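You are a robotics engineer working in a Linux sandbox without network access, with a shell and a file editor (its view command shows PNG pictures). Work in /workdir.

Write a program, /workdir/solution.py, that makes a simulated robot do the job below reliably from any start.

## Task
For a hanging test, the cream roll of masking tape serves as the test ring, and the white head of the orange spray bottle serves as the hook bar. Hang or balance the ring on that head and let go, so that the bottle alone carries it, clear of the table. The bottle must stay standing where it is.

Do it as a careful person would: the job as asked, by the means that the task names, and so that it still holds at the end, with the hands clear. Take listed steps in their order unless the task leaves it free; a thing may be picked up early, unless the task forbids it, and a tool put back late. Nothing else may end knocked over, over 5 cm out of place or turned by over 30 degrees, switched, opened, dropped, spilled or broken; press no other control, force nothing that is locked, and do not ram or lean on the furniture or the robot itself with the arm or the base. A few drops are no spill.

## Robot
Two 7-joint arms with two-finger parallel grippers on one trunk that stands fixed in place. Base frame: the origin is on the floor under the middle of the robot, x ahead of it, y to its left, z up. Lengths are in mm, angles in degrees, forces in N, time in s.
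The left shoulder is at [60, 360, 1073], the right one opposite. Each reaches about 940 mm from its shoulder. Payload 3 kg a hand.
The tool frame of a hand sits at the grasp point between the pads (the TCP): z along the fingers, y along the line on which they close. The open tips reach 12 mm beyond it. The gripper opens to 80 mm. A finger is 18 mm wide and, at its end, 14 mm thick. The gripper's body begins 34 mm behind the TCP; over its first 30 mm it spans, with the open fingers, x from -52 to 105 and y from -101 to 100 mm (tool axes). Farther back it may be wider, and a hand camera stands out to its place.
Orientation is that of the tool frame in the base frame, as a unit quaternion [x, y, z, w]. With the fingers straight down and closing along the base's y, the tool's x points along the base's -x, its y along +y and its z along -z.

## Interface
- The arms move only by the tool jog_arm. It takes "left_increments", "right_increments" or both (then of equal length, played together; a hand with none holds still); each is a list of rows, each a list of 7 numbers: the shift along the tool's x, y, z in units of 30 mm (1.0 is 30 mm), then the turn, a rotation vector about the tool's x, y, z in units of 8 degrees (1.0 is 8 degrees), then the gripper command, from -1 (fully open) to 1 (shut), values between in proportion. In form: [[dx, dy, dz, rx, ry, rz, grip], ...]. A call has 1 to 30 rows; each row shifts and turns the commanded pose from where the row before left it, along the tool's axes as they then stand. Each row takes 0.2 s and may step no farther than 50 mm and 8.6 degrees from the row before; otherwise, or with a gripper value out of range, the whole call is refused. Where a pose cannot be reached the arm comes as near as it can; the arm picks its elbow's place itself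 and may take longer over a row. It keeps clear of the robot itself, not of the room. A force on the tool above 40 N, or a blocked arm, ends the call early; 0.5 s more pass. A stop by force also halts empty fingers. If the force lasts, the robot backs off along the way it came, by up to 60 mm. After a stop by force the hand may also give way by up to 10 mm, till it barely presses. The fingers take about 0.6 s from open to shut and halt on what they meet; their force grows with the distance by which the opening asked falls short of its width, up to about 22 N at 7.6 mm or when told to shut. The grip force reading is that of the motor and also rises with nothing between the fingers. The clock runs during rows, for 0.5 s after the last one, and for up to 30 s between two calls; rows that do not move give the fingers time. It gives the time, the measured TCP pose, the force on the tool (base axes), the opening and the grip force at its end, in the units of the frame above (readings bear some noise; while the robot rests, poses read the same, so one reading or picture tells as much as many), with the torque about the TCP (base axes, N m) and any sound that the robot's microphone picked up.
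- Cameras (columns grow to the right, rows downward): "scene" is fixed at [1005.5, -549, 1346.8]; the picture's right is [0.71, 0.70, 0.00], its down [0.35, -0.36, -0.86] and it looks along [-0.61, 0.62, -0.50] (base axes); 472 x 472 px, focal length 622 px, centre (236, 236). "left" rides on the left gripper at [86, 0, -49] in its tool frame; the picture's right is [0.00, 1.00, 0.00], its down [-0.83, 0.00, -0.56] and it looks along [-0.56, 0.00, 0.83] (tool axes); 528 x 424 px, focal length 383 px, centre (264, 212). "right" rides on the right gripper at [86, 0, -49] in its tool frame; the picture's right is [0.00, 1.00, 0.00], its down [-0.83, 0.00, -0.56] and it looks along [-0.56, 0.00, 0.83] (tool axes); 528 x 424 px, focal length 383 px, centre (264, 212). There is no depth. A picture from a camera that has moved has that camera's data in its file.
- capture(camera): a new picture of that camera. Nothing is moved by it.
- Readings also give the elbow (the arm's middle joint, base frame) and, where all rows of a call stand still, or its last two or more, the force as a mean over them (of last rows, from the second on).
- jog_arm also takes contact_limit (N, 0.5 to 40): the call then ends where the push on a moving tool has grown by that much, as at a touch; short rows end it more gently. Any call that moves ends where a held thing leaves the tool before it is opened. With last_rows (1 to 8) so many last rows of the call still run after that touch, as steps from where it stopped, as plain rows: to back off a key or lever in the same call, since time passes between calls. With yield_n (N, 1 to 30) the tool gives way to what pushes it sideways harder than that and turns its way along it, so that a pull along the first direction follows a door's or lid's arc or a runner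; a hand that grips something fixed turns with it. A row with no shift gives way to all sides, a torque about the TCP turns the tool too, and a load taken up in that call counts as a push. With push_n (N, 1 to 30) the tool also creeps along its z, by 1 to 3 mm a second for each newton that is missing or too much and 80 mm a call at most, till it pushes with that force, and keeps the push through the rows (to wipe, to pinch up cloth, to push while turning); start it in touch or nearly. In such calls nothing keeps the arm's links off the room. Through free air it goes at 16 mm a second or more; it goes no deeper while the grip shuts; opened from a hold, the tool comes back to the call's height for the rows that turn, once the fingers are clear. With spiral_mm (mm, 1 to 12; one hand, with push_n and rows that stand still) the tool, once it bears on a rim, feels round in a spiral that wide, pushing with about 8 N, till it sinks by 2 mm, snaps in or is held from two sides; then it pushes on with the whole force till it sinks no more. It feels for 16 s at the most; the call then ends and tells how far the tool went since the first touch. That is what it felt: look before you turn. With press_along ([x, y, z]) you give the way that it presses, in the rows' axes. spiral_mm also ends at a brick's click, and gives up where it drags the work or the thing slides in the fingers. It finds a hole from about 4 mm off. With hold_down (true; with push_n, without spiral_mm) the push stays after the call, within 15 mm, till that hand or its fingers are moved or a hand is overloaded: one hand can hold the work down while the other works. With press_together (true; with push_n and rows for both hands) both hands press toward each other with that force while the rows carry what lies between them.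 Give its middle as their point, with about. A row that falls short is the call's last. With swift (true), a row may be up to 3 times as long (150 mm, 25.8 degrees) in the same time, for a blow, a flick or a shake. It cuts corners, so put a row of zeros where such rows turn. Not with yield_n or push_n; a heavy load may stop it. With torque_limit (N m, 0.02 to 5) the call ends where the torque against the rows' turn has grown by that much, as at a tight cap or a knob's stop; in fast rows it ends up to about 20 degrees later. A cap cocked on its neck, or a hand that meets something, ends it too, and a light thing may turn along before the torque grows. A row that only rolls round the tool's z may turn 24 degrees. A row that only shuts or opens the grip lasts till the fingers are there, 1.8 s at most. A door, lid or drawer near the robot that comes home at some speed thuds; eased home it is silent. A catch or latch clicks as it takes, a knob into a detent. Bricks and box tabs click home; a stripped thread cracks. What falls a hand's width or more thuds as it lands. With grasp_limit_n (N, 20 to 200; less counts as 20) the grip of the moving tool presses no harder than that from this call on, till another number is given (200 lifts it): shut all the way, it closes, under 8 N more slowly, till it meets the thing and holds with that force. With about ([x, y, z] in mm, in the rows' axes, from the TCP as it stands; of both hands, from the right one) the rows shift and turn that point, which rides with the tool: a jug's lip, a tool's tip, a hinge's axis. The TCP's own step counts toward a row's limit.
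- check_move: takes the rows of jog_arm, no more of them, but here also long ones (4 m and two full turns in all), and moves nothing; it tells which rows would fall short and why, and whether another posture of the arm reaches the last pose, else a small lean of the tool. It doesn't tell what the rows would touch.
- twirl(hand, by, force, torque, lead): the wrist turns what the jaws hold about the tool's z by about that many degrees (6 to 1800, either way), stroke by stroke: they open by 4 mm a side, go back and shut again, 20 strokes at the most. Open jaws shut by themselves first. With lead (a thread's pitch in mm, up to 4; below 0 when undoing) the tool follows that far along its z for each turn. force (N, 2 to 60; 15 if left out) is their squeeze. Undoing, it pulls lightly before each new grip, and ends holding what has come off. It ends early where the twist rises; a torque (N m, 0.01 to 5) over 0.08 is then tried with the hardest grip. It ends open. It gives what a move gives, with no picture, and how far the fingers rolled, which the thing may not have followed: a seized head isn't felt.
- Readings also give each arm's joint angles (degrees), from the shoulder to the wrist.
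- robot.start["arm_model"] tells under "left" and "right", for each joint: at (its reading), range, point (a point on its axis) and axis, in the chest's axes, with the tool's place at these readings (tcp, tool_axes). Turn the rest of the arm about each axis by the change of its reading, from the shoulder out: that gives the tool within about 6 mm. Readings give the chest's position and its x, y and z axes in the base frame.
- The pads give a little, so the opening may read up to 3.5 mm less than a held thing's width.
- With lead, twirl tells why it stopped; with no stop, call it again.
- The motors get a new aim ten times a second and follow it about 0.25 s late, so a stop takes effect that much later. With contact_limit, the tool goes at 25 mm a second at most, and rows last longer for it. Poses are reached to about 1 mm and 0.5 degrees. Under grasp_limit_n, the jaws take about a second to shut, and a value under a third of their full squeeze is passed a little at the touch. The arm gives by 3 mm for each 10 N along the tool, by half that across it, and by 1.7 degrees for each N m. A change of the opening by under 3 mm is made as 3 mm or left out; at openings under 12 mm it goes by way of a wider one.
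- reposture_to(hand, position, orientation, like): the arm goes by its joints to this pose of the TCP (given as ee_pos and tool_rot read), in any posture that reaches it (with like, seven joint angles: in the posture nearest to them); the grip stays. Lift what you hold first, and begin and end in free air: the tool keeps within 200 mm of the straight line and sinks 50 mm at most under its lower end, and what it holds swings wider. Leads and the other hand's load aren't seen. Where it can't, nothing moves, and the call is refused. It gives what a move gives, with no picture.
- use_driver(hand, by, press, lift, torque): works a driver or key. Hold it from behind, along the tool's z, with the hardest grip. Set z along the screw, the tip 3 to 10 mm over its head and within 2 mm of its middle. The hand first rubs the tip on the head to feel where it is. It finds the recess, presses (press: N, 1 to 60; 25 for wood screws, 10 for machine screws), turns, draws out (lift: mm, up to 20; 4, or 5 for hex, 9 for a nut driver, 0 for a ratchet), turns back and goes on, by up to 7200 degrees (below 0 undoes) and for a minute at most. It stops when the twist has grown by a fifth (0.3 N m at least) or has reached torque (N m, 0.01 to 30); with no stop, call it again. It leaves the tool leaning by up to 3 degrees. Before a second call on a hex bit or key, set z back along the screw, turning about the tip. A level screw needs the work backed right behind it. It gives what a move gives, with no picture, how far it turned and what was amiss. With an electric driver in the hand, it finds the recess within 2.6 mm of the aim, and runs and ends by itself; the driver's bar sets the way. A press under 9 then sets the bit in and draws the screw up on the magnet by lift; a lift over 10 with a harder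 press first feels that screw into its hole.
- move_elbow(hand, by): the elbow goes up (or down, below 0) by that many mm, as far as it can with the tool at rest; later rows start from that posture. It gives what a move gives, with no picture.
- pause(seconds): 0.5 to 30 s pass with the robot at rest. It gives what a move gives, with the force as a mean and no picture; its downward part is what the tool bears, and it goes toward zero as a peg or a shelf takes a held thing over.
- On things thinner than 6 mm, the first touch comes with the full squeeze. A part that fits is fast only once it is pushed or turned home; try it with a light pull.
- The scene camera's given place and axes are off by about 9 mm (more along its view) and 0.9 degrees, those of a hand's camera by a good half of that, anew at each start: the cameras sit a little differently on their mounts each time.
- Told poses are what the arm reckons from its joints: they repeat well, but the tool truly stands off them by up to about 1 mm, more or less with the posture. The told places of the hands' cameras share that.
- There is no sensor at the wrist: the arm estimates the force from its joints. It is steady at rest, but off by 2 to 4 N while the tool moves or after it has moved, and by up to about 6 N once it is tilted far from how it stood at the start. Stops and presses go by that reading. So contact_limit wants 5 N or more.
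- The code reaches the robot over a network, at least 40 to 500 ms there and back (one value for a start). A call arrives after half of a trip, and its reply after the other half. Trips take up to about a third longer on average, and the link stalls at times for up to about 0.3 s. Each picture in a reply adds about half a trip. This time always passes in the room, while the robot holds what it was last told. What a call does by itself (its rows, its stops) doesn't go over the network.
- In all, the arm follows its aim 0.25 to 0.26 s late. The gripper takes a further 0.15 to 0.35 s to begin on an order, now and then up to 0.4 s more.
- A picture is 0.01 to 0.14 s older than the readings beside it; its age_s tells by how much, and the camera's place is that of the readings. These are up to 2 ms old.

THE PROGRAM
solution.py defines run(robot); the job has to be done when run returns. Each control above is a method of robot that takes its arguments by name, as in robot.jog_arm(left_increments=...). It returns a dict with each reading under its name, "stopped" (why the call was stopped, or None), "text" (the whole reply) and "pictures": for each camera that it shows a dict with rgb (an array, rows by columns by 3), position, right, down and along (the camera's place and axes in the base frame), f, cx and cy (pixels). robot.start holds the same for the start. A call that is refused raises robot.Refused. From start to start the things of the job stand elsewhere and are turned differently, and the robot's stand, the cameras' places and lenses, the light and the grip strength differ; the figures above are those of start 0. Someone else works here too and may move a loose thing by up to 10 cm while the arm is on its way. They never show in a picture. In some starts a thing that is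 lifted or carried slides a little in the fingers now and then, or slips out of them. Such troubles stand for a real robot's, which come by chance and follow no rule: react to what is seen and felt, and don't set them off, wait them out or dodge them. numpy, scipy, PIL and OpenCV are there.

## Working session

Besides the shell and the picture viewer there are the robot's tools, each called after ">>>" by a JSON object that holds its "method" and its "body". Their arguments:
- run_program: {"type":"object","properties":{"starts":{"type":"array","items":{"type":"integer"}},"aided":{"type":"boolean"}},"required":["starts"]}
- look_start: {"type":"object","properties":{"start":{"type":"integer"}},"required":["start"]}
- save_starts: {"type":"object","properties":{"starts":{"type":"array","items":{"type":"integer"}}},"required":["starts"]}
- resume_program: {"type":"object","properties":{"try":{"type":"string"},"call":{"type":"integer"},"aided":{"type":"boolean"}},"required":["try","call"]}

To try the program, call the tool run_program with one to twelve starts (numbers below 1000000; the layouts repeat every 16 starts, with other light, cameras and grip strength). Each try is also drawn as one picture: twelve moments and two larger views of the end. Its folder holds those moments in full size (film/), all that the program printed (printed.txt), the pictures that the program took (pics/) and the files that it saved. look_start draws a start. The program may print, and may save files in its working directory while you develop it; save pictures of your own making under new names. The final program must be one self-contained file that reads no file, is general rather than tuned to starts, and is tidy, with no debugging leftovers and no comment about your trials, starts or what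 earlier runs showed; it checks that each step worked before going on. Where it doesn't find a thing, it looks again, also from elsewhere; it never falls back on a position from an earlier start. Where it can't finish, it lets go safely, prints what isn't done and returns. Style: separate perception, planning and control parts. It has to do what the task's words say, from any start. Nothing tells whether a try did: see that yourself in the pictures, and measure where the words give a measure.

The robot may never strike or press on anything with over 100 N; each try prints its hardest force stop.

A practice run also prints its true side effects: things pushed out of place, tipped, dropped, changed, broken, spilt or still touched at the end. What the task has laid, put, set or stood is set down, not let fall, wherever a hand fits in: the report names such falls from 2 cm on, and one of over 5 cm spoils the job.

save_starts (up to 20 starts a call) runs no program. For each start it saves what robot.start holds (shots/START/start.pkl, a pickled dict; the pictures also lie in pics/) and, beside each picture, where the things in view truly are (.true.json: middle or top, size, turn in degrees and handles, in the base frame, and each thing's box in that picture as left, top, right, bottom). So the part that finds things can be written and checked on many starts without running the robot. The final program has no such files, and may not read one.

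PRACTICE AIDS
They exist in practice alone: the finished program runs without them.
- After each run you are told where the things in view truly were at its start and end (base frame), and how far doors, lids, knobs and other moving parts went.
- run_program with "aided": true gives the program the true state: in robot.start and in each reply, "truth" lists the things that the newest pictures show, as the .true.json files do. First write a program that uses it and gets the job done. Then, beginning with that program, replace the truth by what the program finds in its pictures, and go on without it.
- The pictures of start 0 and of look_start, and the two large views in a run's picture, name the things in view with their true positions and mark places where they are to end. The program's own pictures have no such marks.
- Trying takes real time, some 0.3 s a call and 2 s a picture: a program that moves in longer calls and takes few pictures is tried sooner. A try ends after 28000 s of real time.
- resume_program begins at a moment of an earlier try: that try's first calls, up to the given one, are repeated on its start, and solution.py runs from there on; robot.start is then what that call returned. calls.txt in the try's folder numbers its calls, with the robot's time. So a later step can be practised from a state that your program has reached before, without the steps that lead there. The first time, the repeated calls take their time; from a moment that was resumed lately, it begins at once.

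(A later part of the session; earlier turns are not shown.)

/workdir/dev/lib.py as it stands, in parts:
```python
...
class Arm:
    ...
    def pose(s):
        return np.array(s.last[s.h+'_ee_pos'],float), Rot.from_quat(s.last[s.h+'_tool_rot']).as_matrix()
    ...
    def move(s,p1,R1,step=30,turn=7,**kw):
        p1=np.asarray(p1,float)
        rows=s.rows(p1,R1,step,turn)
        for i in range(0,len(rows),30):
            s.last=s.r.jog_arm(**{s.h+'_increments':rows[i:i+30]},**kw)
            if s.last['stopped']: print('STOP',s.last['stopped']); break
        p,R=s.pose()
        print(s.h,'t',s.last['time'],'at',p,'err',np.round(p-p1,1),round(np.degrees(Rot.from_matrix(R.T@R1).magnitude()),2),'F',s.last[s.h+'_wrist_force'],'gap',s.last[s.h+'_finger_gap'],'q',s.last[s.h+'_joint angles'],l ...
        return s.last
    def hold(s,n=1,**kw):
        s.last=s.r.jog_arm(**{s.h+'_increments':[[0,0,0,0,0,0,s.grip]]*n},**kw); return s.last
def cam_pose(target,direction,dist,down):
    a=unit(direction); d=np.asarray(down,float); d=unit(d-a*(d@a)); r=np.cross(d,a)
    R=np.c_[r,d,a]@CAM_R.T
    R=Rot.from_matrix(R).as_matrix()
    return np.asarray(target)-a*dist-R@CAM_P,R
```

View /workdir/dev/a.png

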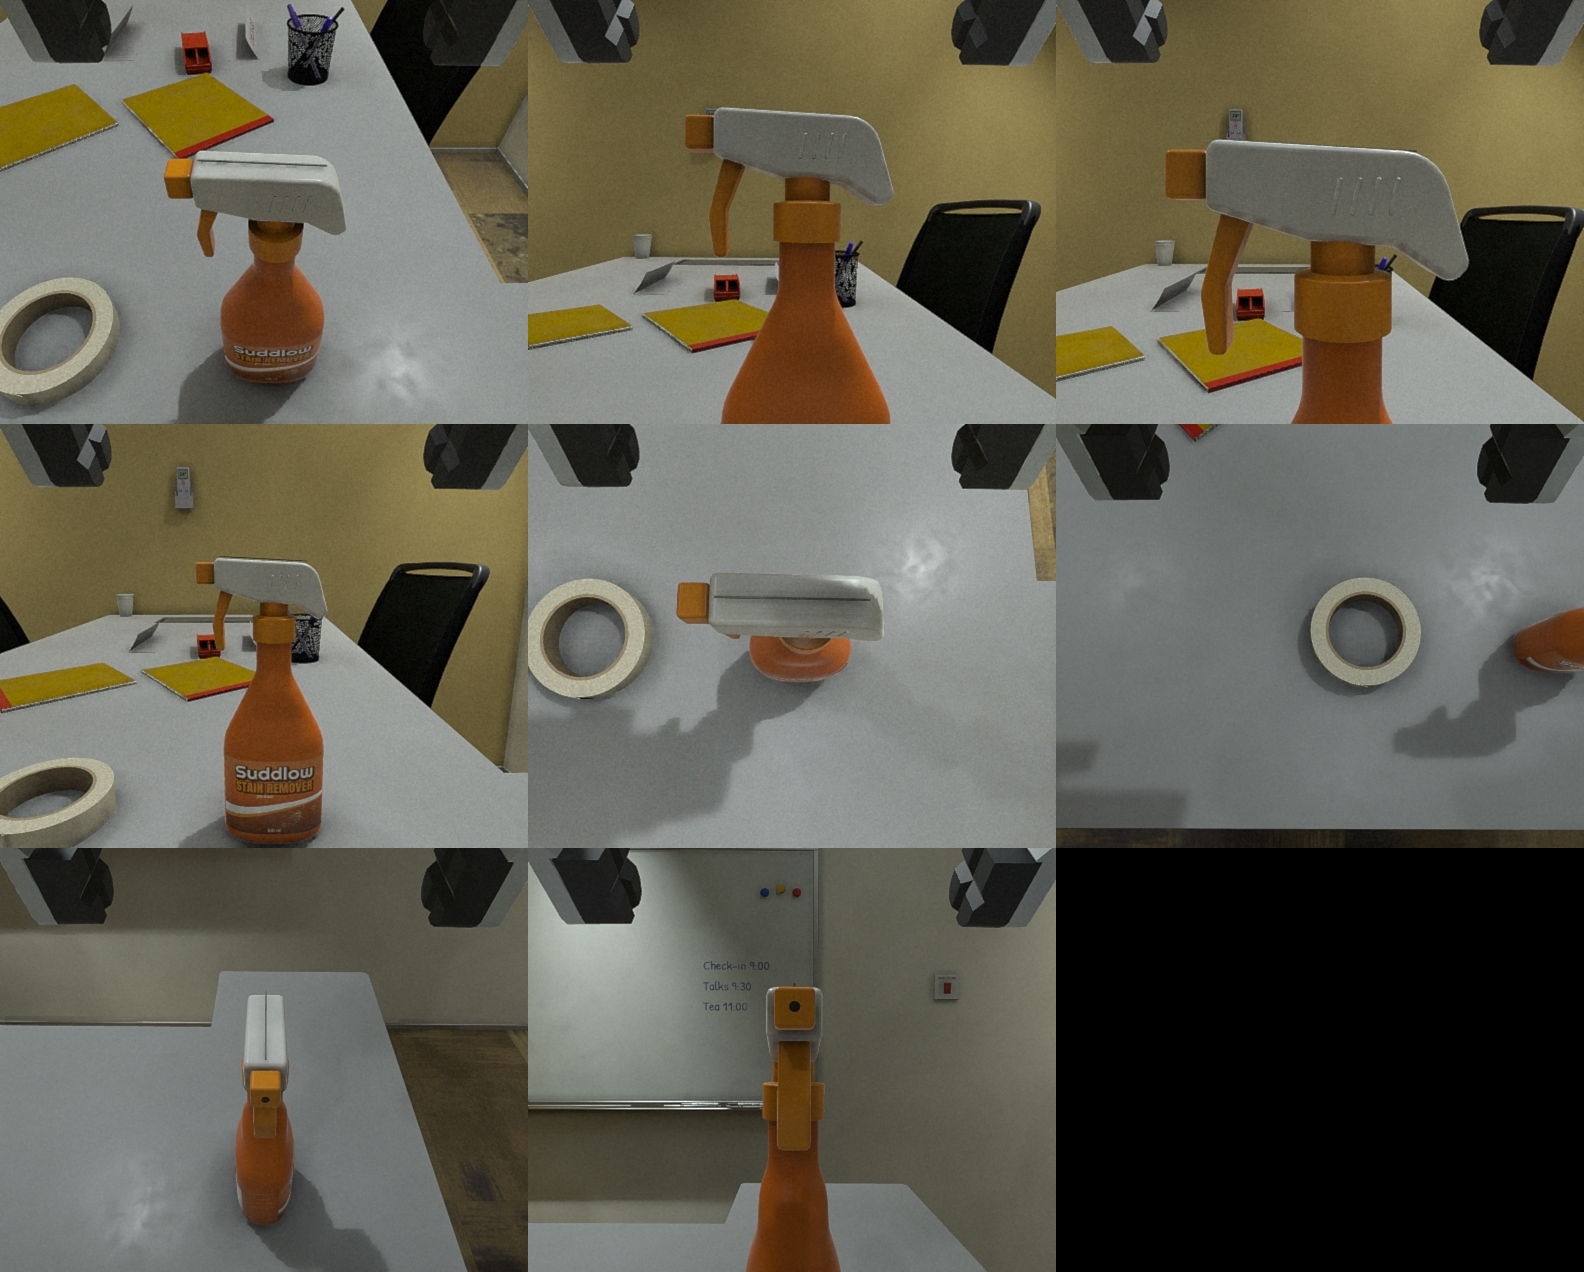

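```bash
cd /workdir; cat > dev/rect.py <<'E'
import pickle,numpy as np,cv2
def proj(p,X):
    d=X-p['position']; z=d@p['along']
    return np.stack([p['cx']+p['f']*(d@p['right'])/z,p['cy']+p['f']*(d@p['down'])/z],-1)
def rect(p,o,u,v,ur,vr,s=5,g=10):
    a=np.arange(ur[0],ur[1],1/s); b=np.arange(vr[1],vr[0],-1/s)
    A,B=np.meshgrid(a,b); X=np.array(o)+A[...,None]*np.array(u)+B[...,None]*np.array(v)
    q=(proj(p,X)-0.5).astype(np.float32)
    im=cv2.remap(p['rgb'],q[...,0],q[...,1],cv2.INTER_CUBIC)
    im=np.clip(im*1.4,0,255).astype(np.uint8); ov=im.copy()
    for k in range(int(np.ceil(ur[0]/g))*g,ur[1],g):
        x=int((k-ur[0])*s); cv2.line(ov,(x,0),(x,im.shape[0]),(0,255,255),1); cv2.putText(im,str(k),(x+1,12),0,0.35,(255,255,255))
    for k in range(int(np.ceil(vr[0]/g))*g,vr[1],g):
        y=int((vr[1]-k)*s); cv2.line(ov,(0,y),(im.shape[1],y),(0,255,255),1); cv2.putText(im,str(k),(1,y-2),0,0.35,(255,255,255))
    return cv2.addWeighted(im,0.75,ov,0.25,0)
E
python3 - <<'E'
import sys; sys.path.insert(0,'dev')
from rect import *
P=dict(pickle.load(open('runs/002_start0/pics.pkl','rb')))
for k in P: print(k,P[k]['position'],P[k]['along'])
a=rect(P['side'],[682,-200,750],[0,1,0],[0,0,1],(-60,80),(110,240))
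b=rect(P['side2'],[678,-200,750],[0,1,0],[0,0,1],(-60,80),(110,240))
c=rect(P['front'],[685,-157,750],[1,0,0],[0,0,1],(-70,70),(110,240))
d=rect(P['top'],[685,-200,972],[0,1,0],[-1,0,0],(-60,80),(-65,65))
cv2.imwrite('dev/a.png',np.vstack([np.hstack([a,b]),np.hstack([c,d])])[...,::-1])
a=rect(P['side3'],[685,-200,750],[0,1,0],[0,0,1],(-70,80),(-10,240),3)
b=rect(P['ring'],[700,0,775],[0,1,0],[1,0,0],(-70,70),(-75,75),5)
cv2.imwrite('dev/b.png',np.hstack([a,b])[...,::-1])
E
```

```text
obl [ 530.1 -192.6 1100.4] [ 0.7053  0.0019 -0.7088]
side [ 495.  -192.5  930. ] [1.     0.0018 0.003 ]
side2 [ 550.5 -192.5  956.4] [ 1.      0.002  -0.0033]
side3 [ 389.8 -191.3  977.3] [ 0.9812  0.0028 -0.1926]
top [ 646.4 -191.1 1135.6] [ 1.594e-01 -4.000e-04 -9.872e-01]
ring [ 617.3   47.7 1158.1] [ 0.1963 -0.0013 -0.9805]
frontobl [ 684.8  -16.  1122.2] [ 0.0034 -0.7019 -0.7123]
front [685.    7.5 944. ] [ 0.002  -1.      0.0033]
```

View /workdir/dev/a.png

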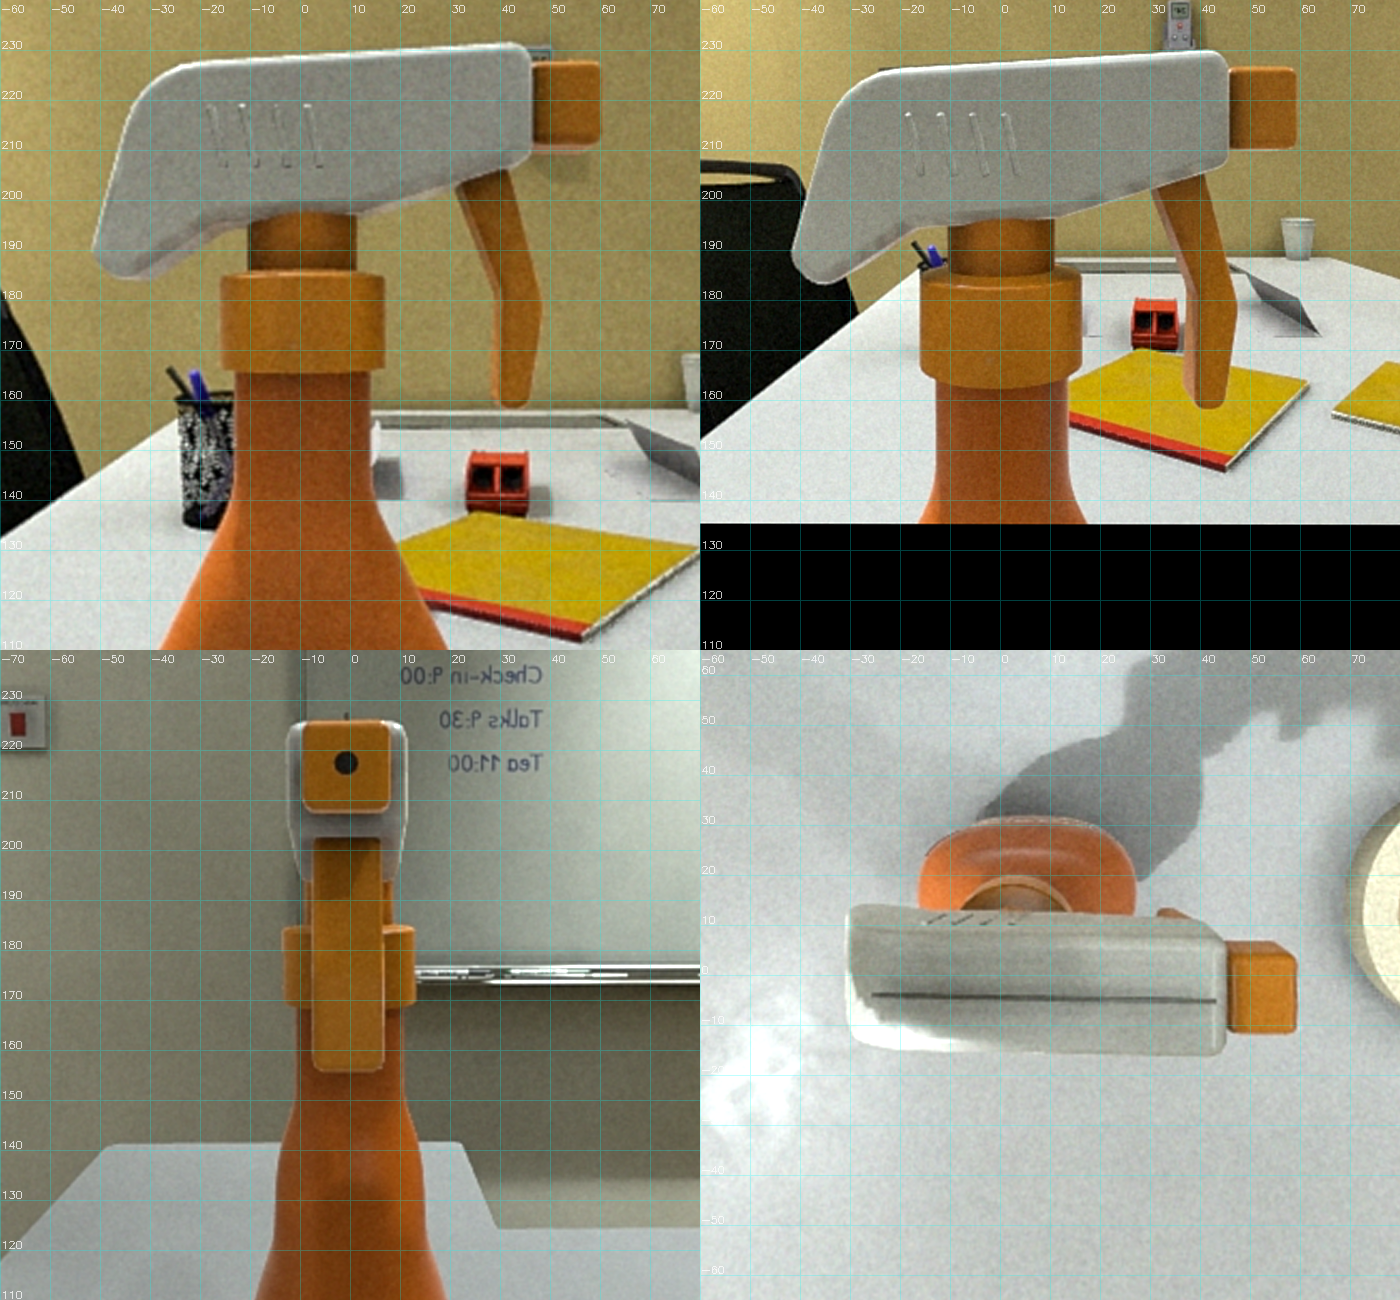

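View /workdir/dev/b.png

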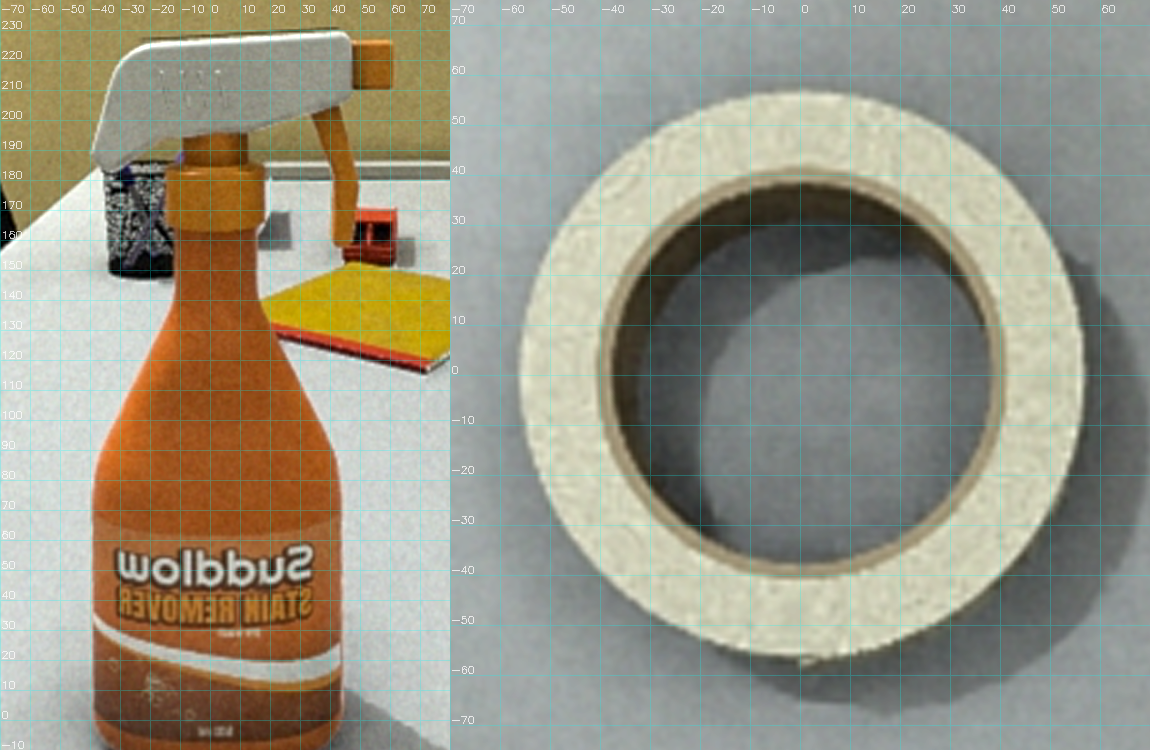

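```bash
cd /workdir; cat > dev/explore2.py <<'E'
def truth(r):
    return {t['name']:t for t in r['truth']}
def run(robot):
    T=truth(robot.start)
    b=np.array(T['small spray bottle']['centre']); axis=np.array([b[0],b[1]-8,750.])
    t=np.array(T['masking tape']['centre']); t[2]=762.5
    R=Arm(robot,'right'); L=Arm(robot,'left')
    def tell(n):
        r=robot.capture(camera='scene'); print(n,[(x['name'][-6:],x['centre'],x.get('tilt'),x.get('foot_top_z')) for x in r['truth']])
    D=np.diag([-1.,1,-1])
    L.move([550,350,1150],D)
    g=t+[0,-47,3]
    R.grip=-0.1
    R.move(g+[0,0,350],D); R.move(g+[0,0,50],D); R.move(g,D,step=10)
    robot.capture(camera='right')
    R.grip=1; r=R.hold(); print(r['text'])
    robot.capture(camera='right'); tell('grasped')
    R.move(g+[0,0,270],D); tell('lifted'); robot.capture(camera='right')
    print(robot.pause(seconds=1)['text'])
    print(robot.check_move(right_increments=[[-10,0,0,0,0,0,1]]))
    goal=axis+[0,14,225+12.5]
    G=goal+[0,-47,3]
    R.move(G+[0,0,30],D); tell('above')
    p,M=cam_pose(axis+[0,14,220],[0.5,-1,-0.1],220,[0,0,1]); L.move(p,M); robot.capture(camera='left')
    r=R.move(G+[0,0,-4],D,step=2,contact_limit=5); print(r['text']); tell('down'); robot.capture(camera='left')
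    R.grip=0.1; R.hold(); tell('open'); robot.capture(camera='left')
    R.move(G+[0,0,80],D,step=10); tell('up'); robot.capture(camera='left')
    robot.pause(seconds=20); tell('later'); robot.capture(camera='left')
E
cat dev/lib.py dev/explore2.py > solution.py
```

```text
(no output)
```

>>> {"method": "run_program", "body": {"starts": [0], "aided": true}}

```text
start 0: the program ran to its end; ended at 56 s after 29 calls; force stops 1, the hardest at 40 N; side effects: none; picture: runs/003_start0/film.png
truly, at the start (base frame, mm): masking tape middle [700.0, 0.0, 762.0], turned -90.0 degrees; small spray bottle middle [685.0, -192.0, 862.0], turned -90.0 degrees; small spray bottle trigger middle [685.0, -161.0, 930.0], turned to -0.0 degrees (shut 0.0, open 20.0)
truly, at the end (base frame, mm): masking tape middle [686.0, -187.0, 984.0], turned -89.0 degrees; small spray bottle middle [685.0, -195.0, 862.0], turned -91.0 degrees; small spray bottle trigger middle [686.0, -164.0, 930.0], turned to -0.0 degrees (shut 0.0, open 20.0)
truly, parts that move: small spray bottle trigger turns from 0 (shut) to 20 (open) degrees: -0 at the start, -0 to -0 on the way, -0 at the end; right notepad cover turns from 0 (shut) to 182 (open) degrees: -0 at the start, -0 to -0 on the way, -0 at the end; left notepad cover turns from 0 (shut) to 182 (open) degrees: -0 at the start, -0 to -0 on the way, -0 at the end
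685.5 -233.1 1020.7] err [ 0.5 -0.1  0.2] 0.16 F [0.4, 0.4, 0.0] gap 18.6 q [6.0, 18.1, 6.1, 101.9, -2.1, 60.1, 12.8] []
above [('g tape', [685.0, -187.0, 1017.0], 0, [1004.0, 1030.0]), ('bottle', [685.0, -195.0, 862.0], 0, [750.0, 975.0]), ('rigger', [686.0, -164.0, 930.0], None, None)]
left t 24.6 at [ 629.8  -72.1 1024.4] err [ 1.5  0.5 -0.7] 0.29 F [0.4, 0.3, -1.5] gap 79.9 q [24.3, 21.1, 15.8, 108.9, 74.4, 15.2, -94.3] []
STOP stopped in row 18 (right hand): the force on the tool changed by as much as was asked; the commanded pose now lies on the row's line, as far along as the tool got
right t 29.4 at [ 685.7 -232.8  988. ] err [0.7 0.2 1.5] 0.11 F [0.4, 0.0, 1.6] gap 18.6 q [6.1, 20.2, 5.9, 103.9, -2.3, 56.0, 12.9] []
time: 29.4
left_ee_pos: [629.7, -72.3, 1024.2]
left_tool_rot: [0.476, 0.77, -0.224, 0.362]
left_wrist_force: [0.5, 0.2, -1.4]
left_wrist_torque: [-0.16, 0.26, -0.26]
left_finger_gap: 79.9
left_grasp_force: 0.1
left_joint angles: [24.3, 21.1, 15.8, 108.9, 74.4, 15.2, -94.2]
left_elbow: [222.0, 262.0, 1339.1]
right_ee_pos: [685.7, -232.8, 988.0]
right_tool_rot: [0.0, 1.0, 0.001, 0.0]
right_wrist_force: [0.4, 0.0, 1.6]
right_wrist_torque: [0.02, 0.17, -0.1]
right_finger_gap: 18.6
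right_grasp_force: 21.8
right_joint angles: [6.1, 20.2, 5.9, 103.9, -2.3, 56.0, 12.9]
right_elbow: [244.1, -332.1, 1341.0]
right joints allow a turn about the tool's z of: [110.0, -250.0]
chest position: [-0.1, -0.1, 1072.9]
chest axes: [[1.0, 0.0, 0.0], [0.0, 1.0, 0.0], [0.0, 0.0, 1.0]]
stops so far: 1, the hardest at 40 N
stopped in row 18 (right hand): the force on the tool changed by as much as was asked; the commanded pose now lies on the row's line, as far along as the tool got
down [('g tape', [685.0, -187.0, 985.0], 0, [972.0, 997.0]), ('bottle', [685.0, -195.0, 862.0], 0, [750.0, 975.0]), ('rigger', [686.0, -164.0, 930.0], None, None)]
open [('g tape', [686.0, -187.0, 984.0], 0, [971.0, 997.0]), ('bottle', [685.0, -195.0, 862.0], 0, [750.0, 975.0]), ('rigger', [686.0, -164.0, 930.0], None, None)]
right t 34.1 at [ 684.3 -233.3 1071.7] err [-0.7 -0.3  1.2] 0.16 F [0.3, -0.3, 0.2] gap 35.6 q [6.0, 15.6, 6.1, 97.9, -1.6, 66.6, 12.5] []
up [('g tape', [686.0, -187.0, 984.0], 0, [971.0, 997.0]), ('bottle', [685.0, -195.0, 862.0], 0, [750.0, 975.0]), ('rigger', [686.0, -164.0, 930.0], None, None)]
later [('g tape', [686.0, -187.0, 984.0], 0, [971.0, 997.0]), ('bottle', [685.0, -195.0, 862.0], 0, [750.0, 975.0]), ('rigger', [686.0, -164.0, 930.0], None, None)]
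```

```bash
cd /workdir; cut -c1-260 runs/003_start0/printed.txt | grep -v '^left_\|^chest' | head -70; ls runs/003_start0/pics | grep png | tr '\n' ' '; cat > dev/mont.py <<'E'
import sys
from PIL import Image,ImageDraw
fs=sys.argv[3:]; n=int(sys.argv[2])
im=Image.new('RGB',(528*n,424*((len(fs)+n-1)//n)))
for i,f in enumerate(fs):
    p=Image.open(f).convert('RGB')
    if 'left' in f or 'right' in f: p=p.rotate(180)
    p.thumbnail((528,424)); ImageDraw.Draw(p).text((4,410),f[-40:],fill=(0,255,0))
    im.paste(p,(528*(i%n),424*(i//n)))
im.save(sys.argv[1])
E
python3 dev/mont.py dev/a.png 3 $(ls runs/003_start0/pics/*{right,left}.png | grep -v 000_)
```

```text
left t 2.2 at [ 549.9  349.9 1150. ] err [-0.1 -0.1  0. ] 0.16 F [-0.6, 0.4, 0.0] gap 79.9 q [9.1, -12.7, -7.3, 120.9, -1.6, 71.7, 2.4] []
right t 4.9 at [ 700.6  -47.3 1115.5] err [ 0.6 -0.3  0. ] 0.0 F [-0.8, -1.1, 0.9] gap 44.0 q [18.3, 31.3, 11.3, 68.2, -5.9, 81.1, 28.8] []
STOP stopped in row 9 (right hand): the force on the tool passed its limit at 40 N (the readings are from after the stop); the commanded pose is now the measured one
right t 7.3 at [700.8 -46.1 930.9] err [  0.8   0.9 115.4] 0.57 F [0.8, -0.6, 0.7] gap 44.0 q [18.6, 37.7, 9.7, 85.0, -7.7, 57.8, 30.4] []
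right t 11.3 at [699.6 -46.6 765.5] err [-0.4  0.4  0. ] 0.16 F [-0.5, -0.8, 2.0] gap 44.0 q [19.8, 53.4, 7.7, 83.7, -9.0, 43.6, 31.0] []
time: 13.3
right_ee_pos: [699.4, -46.8, 765.8]
right_tool_rot: [0.0, 1.0, 0.002, -0.003]
right_wrist_force: [0.3, -0.1, 1.4]
right_mean force: [0.05, -0.17, 1.94]
right_wrist_torque: [0.02, 0.14, 0.03]
right_finger_gap: 18.6
right_grasp_force: 21.5
right_joint angles: [19.5, 53.4, 8.0, 83.7, -8.7, 43.7, 30.7]
right_elbow: [341.0, -248.0, 1196.0]
right joints allow a turn about the tool's z of: [110.0, -260.0]
stops so far: 1, the hardest at 40 N
grasped [('g tape', [699.0, 0.0, 763.0], 0, [750.0, 775.0]), ('bottle', [685.0, -195.0, 862.0], 0, [750.0, 975.0]), ('rigger', [685.0, -165.0, 930.0], None, None), ('otepad', [1115.0, -80.0, 752.0], 0, [750.0, 755.0]), (' cover', [1116.0, -80.0, 755.0], None, 
right t 16.4 at [ 699.2  -46.1 1035.3] err [-0.8  0.9 -0.2] 0.41 F [-0.5, 0.3, -0.9] gap 18.6 q [18.9, 31.7, 9.8, 79.1, -5.8, 69.6, 29.3] []
lifted [('g tape', [699.0, 0.0, 1033.0], 1, [1019.0, 1046.0]), ('bottle', [685.0, -195.0, 862.0], 0, [750.0, 975.0]), ('rigger', [686.0, -164.0, 930.0], None, None)]
time: 18.5
right_ee_pos: [699.1, -46.5, 1036.0]
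right_tool_rot: [0.0, 1.0, -0.002, 0.003]
right_wrist_force: [-0.7, 0.0, -0.5]
right_mean force: [-0.77, 0.18, -0.47]
right_wrist_torque: [-0.04, 0.0, -0.24]
right_finger_gap: 18.6
right_grasp_force: 22.0
right_joint angles: [18.8, 31.6, 9.8, 79.2, -5.8, 69.4, 29.3]
right_elbow: [278.1, -270.9, 1299.9]
stops so far: 1, the hardest at 40 N
{'stopped': None, 'text': 'right hand would fall short: row 1 (row 1: the arm is stretched; short by 217.0 mm and 0.0 degrees; no clear posture reaches the last pose from here)', 'right hand would fall short': 'row 1 (row 1: the arm is stretched; short by 217.
right t 20.7 at [ 685.5 -233.1 1020.7] err [ 0.5 -0.1  0.2] 0.16 F [0.4, 0.4, 0.0] gap 18.6 q [6.0, 18.1, 6.1, 101.9, -2.1, 60.1, 12.8] []
above [('g tape', [685.0, -187.0, 1017.0], 0, [1004.0, 1030.0]), ('bottle', [685.0, -195.0, 862.0], 0, [750.0, 975.0]), ('rigger', [686.0, -164.0, 930.0], None, None)]
left t 24.6 at [ 629.8  -72.1 1024.4] err [ 1.5  0.5 -0.7] 0.29 F [0.4, 0.3, -1.5] gap 79.9 q [24.3, 21.1, 15.8, 108.9, 74.4, 15.2, -94.3] []
STOP stopped in row 18 (right hand): the force on the tool changed by as much as was asked; the commanded pose now lies on the row's line, as far along as the tool got
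right t 29.4 at [ 685.7 -232.8  988. ] err [0.7 0.2 1.5] 0.11 F [0.4, 0.0, 1.6] gap 18.6 q [6.1, 20.2, 5.9, 103.9, -2.3, 56.0, 12.9] []
time: 29.4
right_ee_pos: [685.7, -232.8, 988.0]
right_tool_rot: [0.0, 1.0, 0.001, 0.0]
right_wrist_force: [0.4, 0.0, 1.6]
right_wrist_torque: [0.02, 0.17, -0.1]
right_finger_gap: 18.6
right_grasp_force: 21.8
right_joint angles: [6.1, 20.2, 5.9, 103.9, -2.3, 56.0, 12.9]
right_elbow: [244.1, -332.1, 1341.0]
right joints allow a turn about the tool's z of: [110.0, -250.0]
stops so far: 1, the hardest at 40 N
stopped in row 18 (right hand): the force on the tool changed by as much as was asked; the commanded pose now lies on the row's line, as far along as the tool got
down [('g tape', [685.0, -187.0, 985.0], 0, [972.0, 997.0]), ('bottle', [685.0, -195.0, 862.0], 0, [750.0, 975.0]), ('rigger', [686.0, -164.0, 930.0], None, None)]
open [('g tape', [686.0, -187.0, 984.0], 0, [971.0, 997.0]), ('bottle', [685.0, -195.0, 862.0], 0, [750.0, 975.0]), ('rigger', [686.0, -164.0, 930.0], None, None)]
right t 34.1 at [ 684.3 -233.3 1071.7] err [-0.7 -0.3  1.2] 0.16 F [0.3, -0.3, 0.2] gap 35.6 q [6.0, 15.6, 6.1, 97.9, -1.6, 66.6, 12.5] []
up [('g tape', [686.0, -187.0, 984.0], 0, [971.0, 997.0]), ('bottle', [685.0, -195.0, 862.0], 0, [750.0, 975.0]), ('rigger', [686.0, -164.0, 930.0], None, None)]
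later [('g tape', [686.0, -187.0, 984.0], 0, [971.0, 997.0]), ('bottle', [685.0, -195.0, 862.0], 0, [750.0, 975.0]), ('rigger', [686.0, -164.0, 930.0], None, None)]
000_left.png 000_right.png 000_scene.png 006_right.png 009_right.png 010_scene.png 012_scene.png 013_right.png 017_scene.png 019_left.png 022_scene.png 023_left.png 025_scene.png 026_left.png 028_scene.png 029_left.png 032_scene.png 033_left.png 
```

View /workdir/dev/a.png

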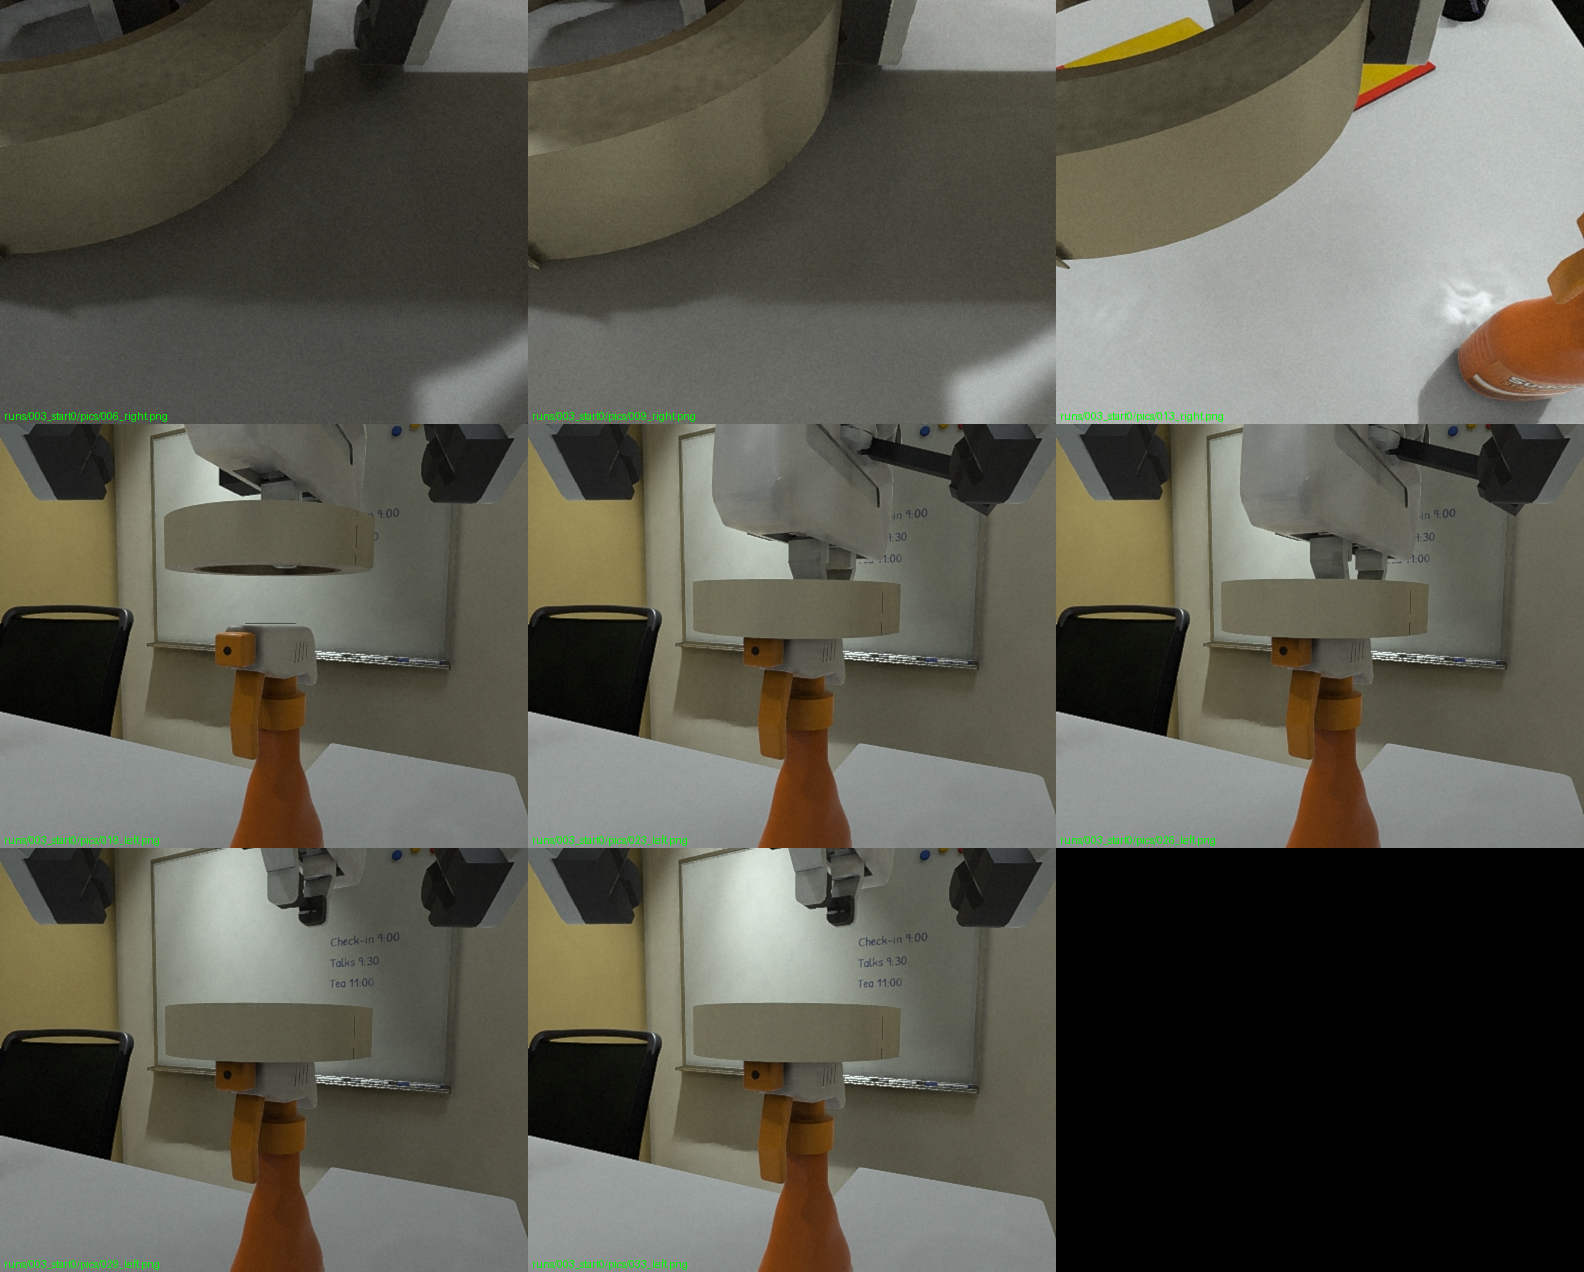

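```bash
cd /workdir; cat > dev/explore3.py <<'E'
def truth(r):
    return {t['name']:t for t in r['truth']}
def run(robot):
    T=truth(robot.start)
    b=np.array(T['small spray bottle']['centre']); axis=np.array([b[0],b[1]-8,750.])
    t=np.array(T['masking tape']['centre']); t[2]=762.5
    R=Arm(robot,'right'); L=Arm(robot,'left')
    def tell(n):
        r=robot.capture(camera='scene'); T=truth(r); a=T['masking tape']; c=T['small spray bottle']
        print('##',n,np.array(a['centre'])-axis,a['tilt'],a['foot_top_z'],c['centre'],c['tilt']); return a
    D=np.diag([-1.,1,-1])
    L.move([550,350,1150],D)
    g=t+[0,47,3]
    R.grip=-0.1
    R.move(g+[0,0,300],D); R.move(g+[0,0,50],D); R.move(g,D,step=10)
    R.grip=1; r=R.hold()
    R.move(g+[0,0,270],D)
    p,M=cam_pose(axis+[0,14,220],[1,-0.3,0],240,[0,0,1])
    k=int(robot.start['left_ee_pos'][0]*10)%1000
    seq=SEQ
    for u,v in seq:
        G=axis+[v,u,221.5+12.5]+[0,47,3]
        R.move(G+[0,0,10],D); 
        R.move(G+[0,0,-8],D,step=2,contact_limit=5); tell(f'down {u} {v}')
        R.grip=0.1; R.hold(); robot.pause(seconds=2); a=tell('open')
        if a['tilt']>6: break
        R.grip=1; R.hold()
        R.move(G+[0,0,12],D)
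    R.grip=0.1; R.hold()
    R.move(G+[0,0,80],D,step=10); tell('up')
    robot.pause(seconds=20); tell('later')
E
(cat dev/lib.py dev/explore3.py; echo "SEQ=[(14,0),(14,5),(14,-7),(18,0),(20,0),(12,0),(10,0),(8,0),(6,0),(4,0),(2,0),(0,0)]") | sed 's/^        print(s.h/        if 0: print(s.h/' > solution.py
```

```text
(no output)
```

>>> {"method": "run_program", "body": {"starts": [0], "aided": true}}

```text
start 0: the program ran to its end; ended at 57 s after 25 calls; force stops 0; side effects: none; picture: runs/004_start0/film.png
truly, at the start (base frame, mm): masking tape middle [700.0, 0.0, 762.0], turned -90.0 degrees; small spray bottle middle [685.0, -192.0, 862.0], turned -90.0 degrees; small spray bottle trigger middle [685.0, -161.0, 930.0], turned to -0.0 degrees (shut 0.0, open 20.0)
truly, at the end (base frame, mm): masking tape middle [1048.0, -358.0, 762.0], turned -156.0 degrees; small spray bottle middle [685.0, -192.0, 862.0], turned -90.0 degrees; small spray bottle trigger middle [685.0, -161.0, 930.0], turned to -0.0 degrees (shut 0.0, open 20.0)
truly, parts that move: small spray bottle trigger turns from 0 (shut) to 20 (open) degrees: -0 at the start, -0 to -0 on the way, -0 at the end; left notepad cover turns from 0 (shut) to 182 (open) degrees: -0 at the start, -0 to -0 on the way, -0 at the end; right notepad cover turns from 0 (shut) to 182 (open) degrees: -0 at the start, -0 to -0 on the way, -0 at the end
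STOP stopped in row 9 (right hand): the force on the tool changed by as much as was asked; the commanded pose now lies on the row's line, as far along as the tool got
## down 14 0 [  0.  14. 235.] 0 [972.0, 998.0] [685.0, -191.0, 862.0] 0
## open [  0.   7. 235.] 2 [970.0, 1000.0] [685.0, -195.0, 863.0] 2
STOP stopped in row 6 (right hand): the force on the tool changed by as much as was asked; the commanded pose now lies on the row's line, as far along as the tool got
## down 14 5 [  5.  14. 234.] 1 [971.0, 998.0] [685.0, -192.0, 862.0] 0
## open [ 10.   7. 232.] 10 [957.0, 1006.0] [685.0, -192.0, 862.0] 0
## up [ 363. -158.   12.] 180 [750.0, 775.0] [685.0, -192.0, 862.0] 0
## later [ 363. -158.   12.] 180 [750.0, 775.0] [685.0, -192.0, 862.0] 0
```

```bash
cd /workdir; python3 - <<'E'
s=open('dev/explore3.py').read()
s=s.replace("D=np.diag([-1.,1,-1])\n    L.move([550,350,1150],D)","D=np.diag([-1.,1,-1])\n    L.move([550,350,1150],D)\n    D=Rot.from_euler('z',90,degrees=True).as_matrix()@D")
s=s.replace("[0,47,3]","[-47,0,6]")
open('dev/explore3.py','w').write(s)
E
(cat dev/lib.py dev/explore3.py; echo "SEQ=[(14,0),(17,0),(20,0),(11,0),(8,0),(14,2),(14,-2),(14,4),(14,-4),(14,6),(14,-6),(14,8)]") | sed 's/^        print(s.h/        if 0: print(s.h/' > solution.py
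```

```text
(no output)
```

>>> {"method": "run_program", "body": {"starts": [0], "aided": true}}

```text
start 0: the program ran to its end; ended at 116 s after 73 calls; force stops 0; side effects: none; picture: runs/005_start0/film.png
truly, at the start (base frame, mm): masking tape middle [700.0, 0.0, 762.0], turned -90.0 degrees; small spray bottle middle [685.0, -192.0, 862.0], turned -90.0 degrees; small spray bottle trigger middle [685.0, -161.0, 930.0], turned to -0.0 degrees (shut 0.0, open 20.0)
truly, at the end (base frame, mm): masking tape middle [690.0, -196.0, 982.0], turned -82.0 degrees; small spray bottle middle [685.0, -191.0, 862.0], turned -90.0 degrees; small spray bottle trigger middle [685.0, -161.0, 930.0], turned to -0.0 degrees (shut 0.0, open 20.0)
truly, parts that move: small spray bottle trigger turns from 0 (shut) to 20 (open) degrees: -0 at the start, -0 to -0 on the way, -0 at the end
ed; the commanded pose now lies on the row's line, as far along as the tool got
## down 14 0 [ -1.  14. 234.] 0 [971.0, 997.0] [685.0, -191.0, 862.0] 0
## open [ -1.  14. 234.] 1 [971.0, 997.0] [685.0, -191.0, 862.0] 0
STOP stopped in row 8 (right hand): the force on the tool changed by as much as was asked; the commanded pose now lies on the row's line, as far along as the tool got
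## down 17 0 [ -1.  17. 234.] 0 [971.0, 997.0] [685.0, -191.0, 862.0] 0
## open [ -1.  17. 234.] 0 [971.0, 997.0] [685.0, -191.0, 862.0] 0
STOP stopped in row 9 (right hand): the force on the tool changed by as much as was asked; the commanded pose now lies on the row's line, as far along as the tool got
## down 20 0 [  0.  20. 234.] 1 [971.0, 998.0] [685.0, -192.0, 862.0] 0
## open [  0.  20. 234.] 0 [972.0, 997.0] [685.0, -191.0, 862.0] 0
STOP stopped in row 10 (right hand): the force on the tool changed by as much as was asked; the commanded pose now lies on the row's line, as far along as the tool got
## down 11 0 [  0.  12. 234.] 1 [970.0, 998.0] [685.0, -191.0, 862.0] 0
## open [  0.   7. 232.] 4 [966.0, 998.0] [685.0, -191.0, 862.0] 0
STOP stopped in row 10 (right hand): the force on the tool changed by as much as was asked; the commanded pose now lies on the row's line, as far along as the tool got
## down 8 0 [  0.   8. 233.] 3 [967.0, 999.0] [685.0, -191.0, 862.0] 0
## open [  0.   7. 232.] 4 [965.0, 999.0] [685.0, -191.0, 862.0] 0
STOP stopped in row 8 (right hand): the force on the tool changed by as much as was asked; the commanded pose now lies on the row's line, as far along as the tool got
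## down 14 2 [  2.  15. 235.] 1 [971.0, 999.0] [685.0, -191.0, 862.0] 0
## open [  2.  15. 234.] 1 [971.0, 997.0] [685.0, -191.0, 862.0] 0
STOP stopped in row 7 (right hand): the force on the tool changed by as much as was asked; the commanded pose now lies on the row's line, as far along as the tool got
## down 14 -2 [ -3.  15. 234.] 1 [971.0, 998.0] [685.0, -191.0, 862.0] 0
## open [ -3.  15. 234.] 1 [970.0, 998.0] [685.0, -191.0, 862.0] 0
STOP stopped in row 8 (right hand): the force on the tool changed by as much as was asked; the commanded pose now lies on the row's line, as far along as the tool got
## down 14 4 [  4.  15. 234.] 1 [970.0, 998.0] [685.0, -191.0, 862.0] 0
## open [  8.   5. 231.] 11 [954.0, 1008.0] [685.0, -191.0, 862.0] 0
## up [  5.   4. 232.] 9 [958.0, 1005.0] [685.0, -191.0, 862.0] 0
## later [  5.   4. 232.] 9 [958.0, 1005.0] [685.0, -191.0, 862.0] 0
```

```bash
cd /workdir; cat > dev/explore4.py <<'E'
def truth(r):
    return {t['name']:t for t in r['truth']}
def run(robot):
    T=truth(robot.start)
    b=np.array(T['small spray bottle']['centre']); axis=np.array([b[0],b[1]-8.5,750.])
    t=np.array(T['masking tape']['centre']); t[2]=762.5
    R=Arm(robot,'right'); L=Arm(robot,'left')
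    def tell(n):
        r=robot.capture(camera='scene'); T=truth(r); a=T['masking tape']; c=T['small spray bottle']
        if n: print('##',n,np.array(a['centre'])-axis,a['tilt'],a['foot_top_z'],c['centre'],c['tilt'],c['yaw'])
        return a
    D=np.diag([-1.,1,-1])
    L.move([550,350,1150],D)
    D=Rot.from_euler('z',90,degrees=True).as_matrix()@D
    off=np.array([-47,0,6.])
    g=t+off
    R.grip=-0.1
    R.move(g+[0,0,300],D); R.move(g+[0,0,50],D); R.move(g,D,step=10)
    R.grip=1; r=R.hold()
    R.move(g+[0,0,270],D)
    for u,v in SEQ:
        G=axis+[v,u,221.5+12.5]+off
        R.move(G+[0,0,10],D); 
        R.move(G+[0,0,-8],D,step=2,contact_limit=5); tell(f'down {u} {v}')
        R.grip=0.2; R.hold(); robot.pause(seconds=3); a=tell('   open')
        if a['centre'][2]<970: break
        R.grip=1; R.hold()
        R.move(G+[0,0,15],D)
        if a['tilt']>5:
            h=t+off+[0,0,0]
            R.move(h+[0,0,270],D); R.move(h+[0,0,20],D); R.move(h+[0,0,-15],D,step=3,contact_limit=6)
            R.grip=-0.1; R.hold(); a=tell(''); g=np.array(a['centre']); g[2]=762.5; g=g+off
            R.move(g,D); R.grip=1; R.hold(); R.move(g+[0,0,270],D)
    R.grip=0.1; R.hold()
E
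(cat dev/lib.py dev/explore4.py; echo "SEQ=[(8,0),(8,2),(8,-2),(8,4),(8,-4),(8,6),(8,-6),(5,0),(5,3),(5,-3),(2,0),(17,3),(17,-3),(17,4.5),(17,-4.5),(22,0),(24,0)]") | sed 's/^        print(s.h/        if 0: print(s.h/; s/print(.STOP.,s.last\[.stopped.\]); //' > solution.py
```

```text
(no output)
```

>>> {"method": "run_program", "body": {"starts": [0], "aided": true}}

```text
start 0: the program ran to its end; ended at 132 s after 85 calls; force stops 0; side effects: masking tape is still touched; picture: runs/006_start0/film.png
truly, at the start (base frame, mm): masking tape middle [700.0, 0.0, 762.0], turned -90.0 degrees; small spray bottle middle [685.0, -192.0, 862.0], turned -90.0 degrees; small spray bottle trigger middle [685.0, -161.0, 930.0], turned to -0.0 degrees (shut 0.0, open 20.0)
truly, at the end (base frame, mm): masking tape middle [671.0, -166.0, 940.0], turned -94.0 degrees; small spray bottle middle [693.0, -191.0, 863.0], turned -90.0 degrees; small spray bottle trigger middle [698.0, -160.0, 931.0], turned to -0.0 degrees (shut 0.0, open 20.0)
truly, parts that move: small spray bottle trigger turns from 0 (shut) to 20 (open) degrees: -0 at the start, -0 to -0 on the way, -0 at the end
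## down 8 0 [  0.    8.5 234. ] 0 [972.0, 997.0] [685.0, -191.0, 862.0] 0 -90.0
##    open [  0.    7.5 232. ] 4 [966.0, 998.0] [685.0, -191.0, 862.0] 0 -90.0
## down 8 2 [  2.    7.5 233. ] 3 [967.0, 998.0] [685.0, -191.0, 862.0] 0 -90.0
##    open [  2.    7.5 232. ] 4 [964.0, 1001.0] [685.0, -191.0, 862.0] 0 -90.0
## down 8 -2 [ -2.    8.5 232. ] 3 [967.0, 998.0] [685.0, -191.0, 862.0] 0 -90.0
##    open [ -2.    7.5 232. ] 4 [964.0, 1000.0] [685.0, -191.0, 862.0] 0 -90.0
## down 8 4 [  4.    8.5 234. ] 4 [966.0, 1001.0] [685.0, -192.0, 862.0] 0 -90.0
##    open [  7.    5.5 231. ] 11 [955.0, 1008.0] [685.0, -191.0, 862.0] 0 -90.0
## down 8 -4 [ -4.    8.5 234. ] 1 [971.0, 997.0] [685.0, -191.0, 862.0] 0 -90.0
##    open [ -5.    5.5 231. ] 9 [957.0, 1006.0] [685.0, -191.0, 862.0] 0 -90.0
## down 8 6 [  5.    9.5 234. ] 0 [971.0, 997.0] [686.0, -192.0, 862.0] 0 -90.0
##    open [  7.    5.5 231. ] 13 [950.0, 1011.0] [685.0, -191.0, 862.0] 0 -90.0
## down 8 -6 [ -7.    9.5 236. ] 1 [972.0, 1000.0] [685.0, -192.0, 862.0] 0 -90.0
##    open [-16.   33.5 190. ] 82 [868.0, 1011.0] [692.0, -191.0, 863.0] 3 -90.0
```

```bash
cd /workdir; cat > dev/explore5.py <<'E'
def run(robot):
    R=Arm(robot,'right')
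    p0,M0=R.pose(); cmd=p0.copy()
    def go(d,n=1,z=0,**kw):
        nonlocal cmd
        d=np.array(d,float); cmd=cmd+d
        rows=[[*map(float,M0.T@d/30/n),0,0,0,-1]]*n+[[0,0,0,0,0,0,-1]]*z
        R.last=robot.jog_arm(right_increments=rows,**kw); p,M=R.pose()
        print(d,n,z,'t',R.last['time'],'e',np.round(p-cmd,1),np.round(np.degrees(Rot.from_matrix(M@M0.T).as_rotvec()),2),R.last['right_wrist_force'],R.last['stopped'])
    go([200,150,-60],10)
    for i in range(3): go([0,0,0])
    for d in [0.5,0.5,0.5,-0.5,-0.5,1,-1,2,-2]: go([d,0,0],1,1)
    for d in [0.5,0.5,0.5,-0.5,-0.5,1,-1]: go([0,d,0],1,1)
    go([0,0,-10],5,0,contact_limit=5); go([0,0,0]); go([0,0,10],2,2)
    go([-100,0,0],4,0); go([100,0,0],4,2); go([0,-100,0],4,3);go([0,0,0])
    r=robot.check_move(right_increments=[[1,0,0,0,0,0,-1]]); print(r)
    r=robot.check_move(right_increments=[[1,0,0,0,0,15,-1]]); print(r)
    r=robot.capture(camera='right'); print(r.keys(), r['text'])
    r=robot.reposture_to(hand='right',position=[600,-250,1150],orientation=[0.7071,0.7071,0,0]); print(r['text'])
E
(cat dev/lib.py dev/explore5.py) > solution.py
```

```text
(no output)
```

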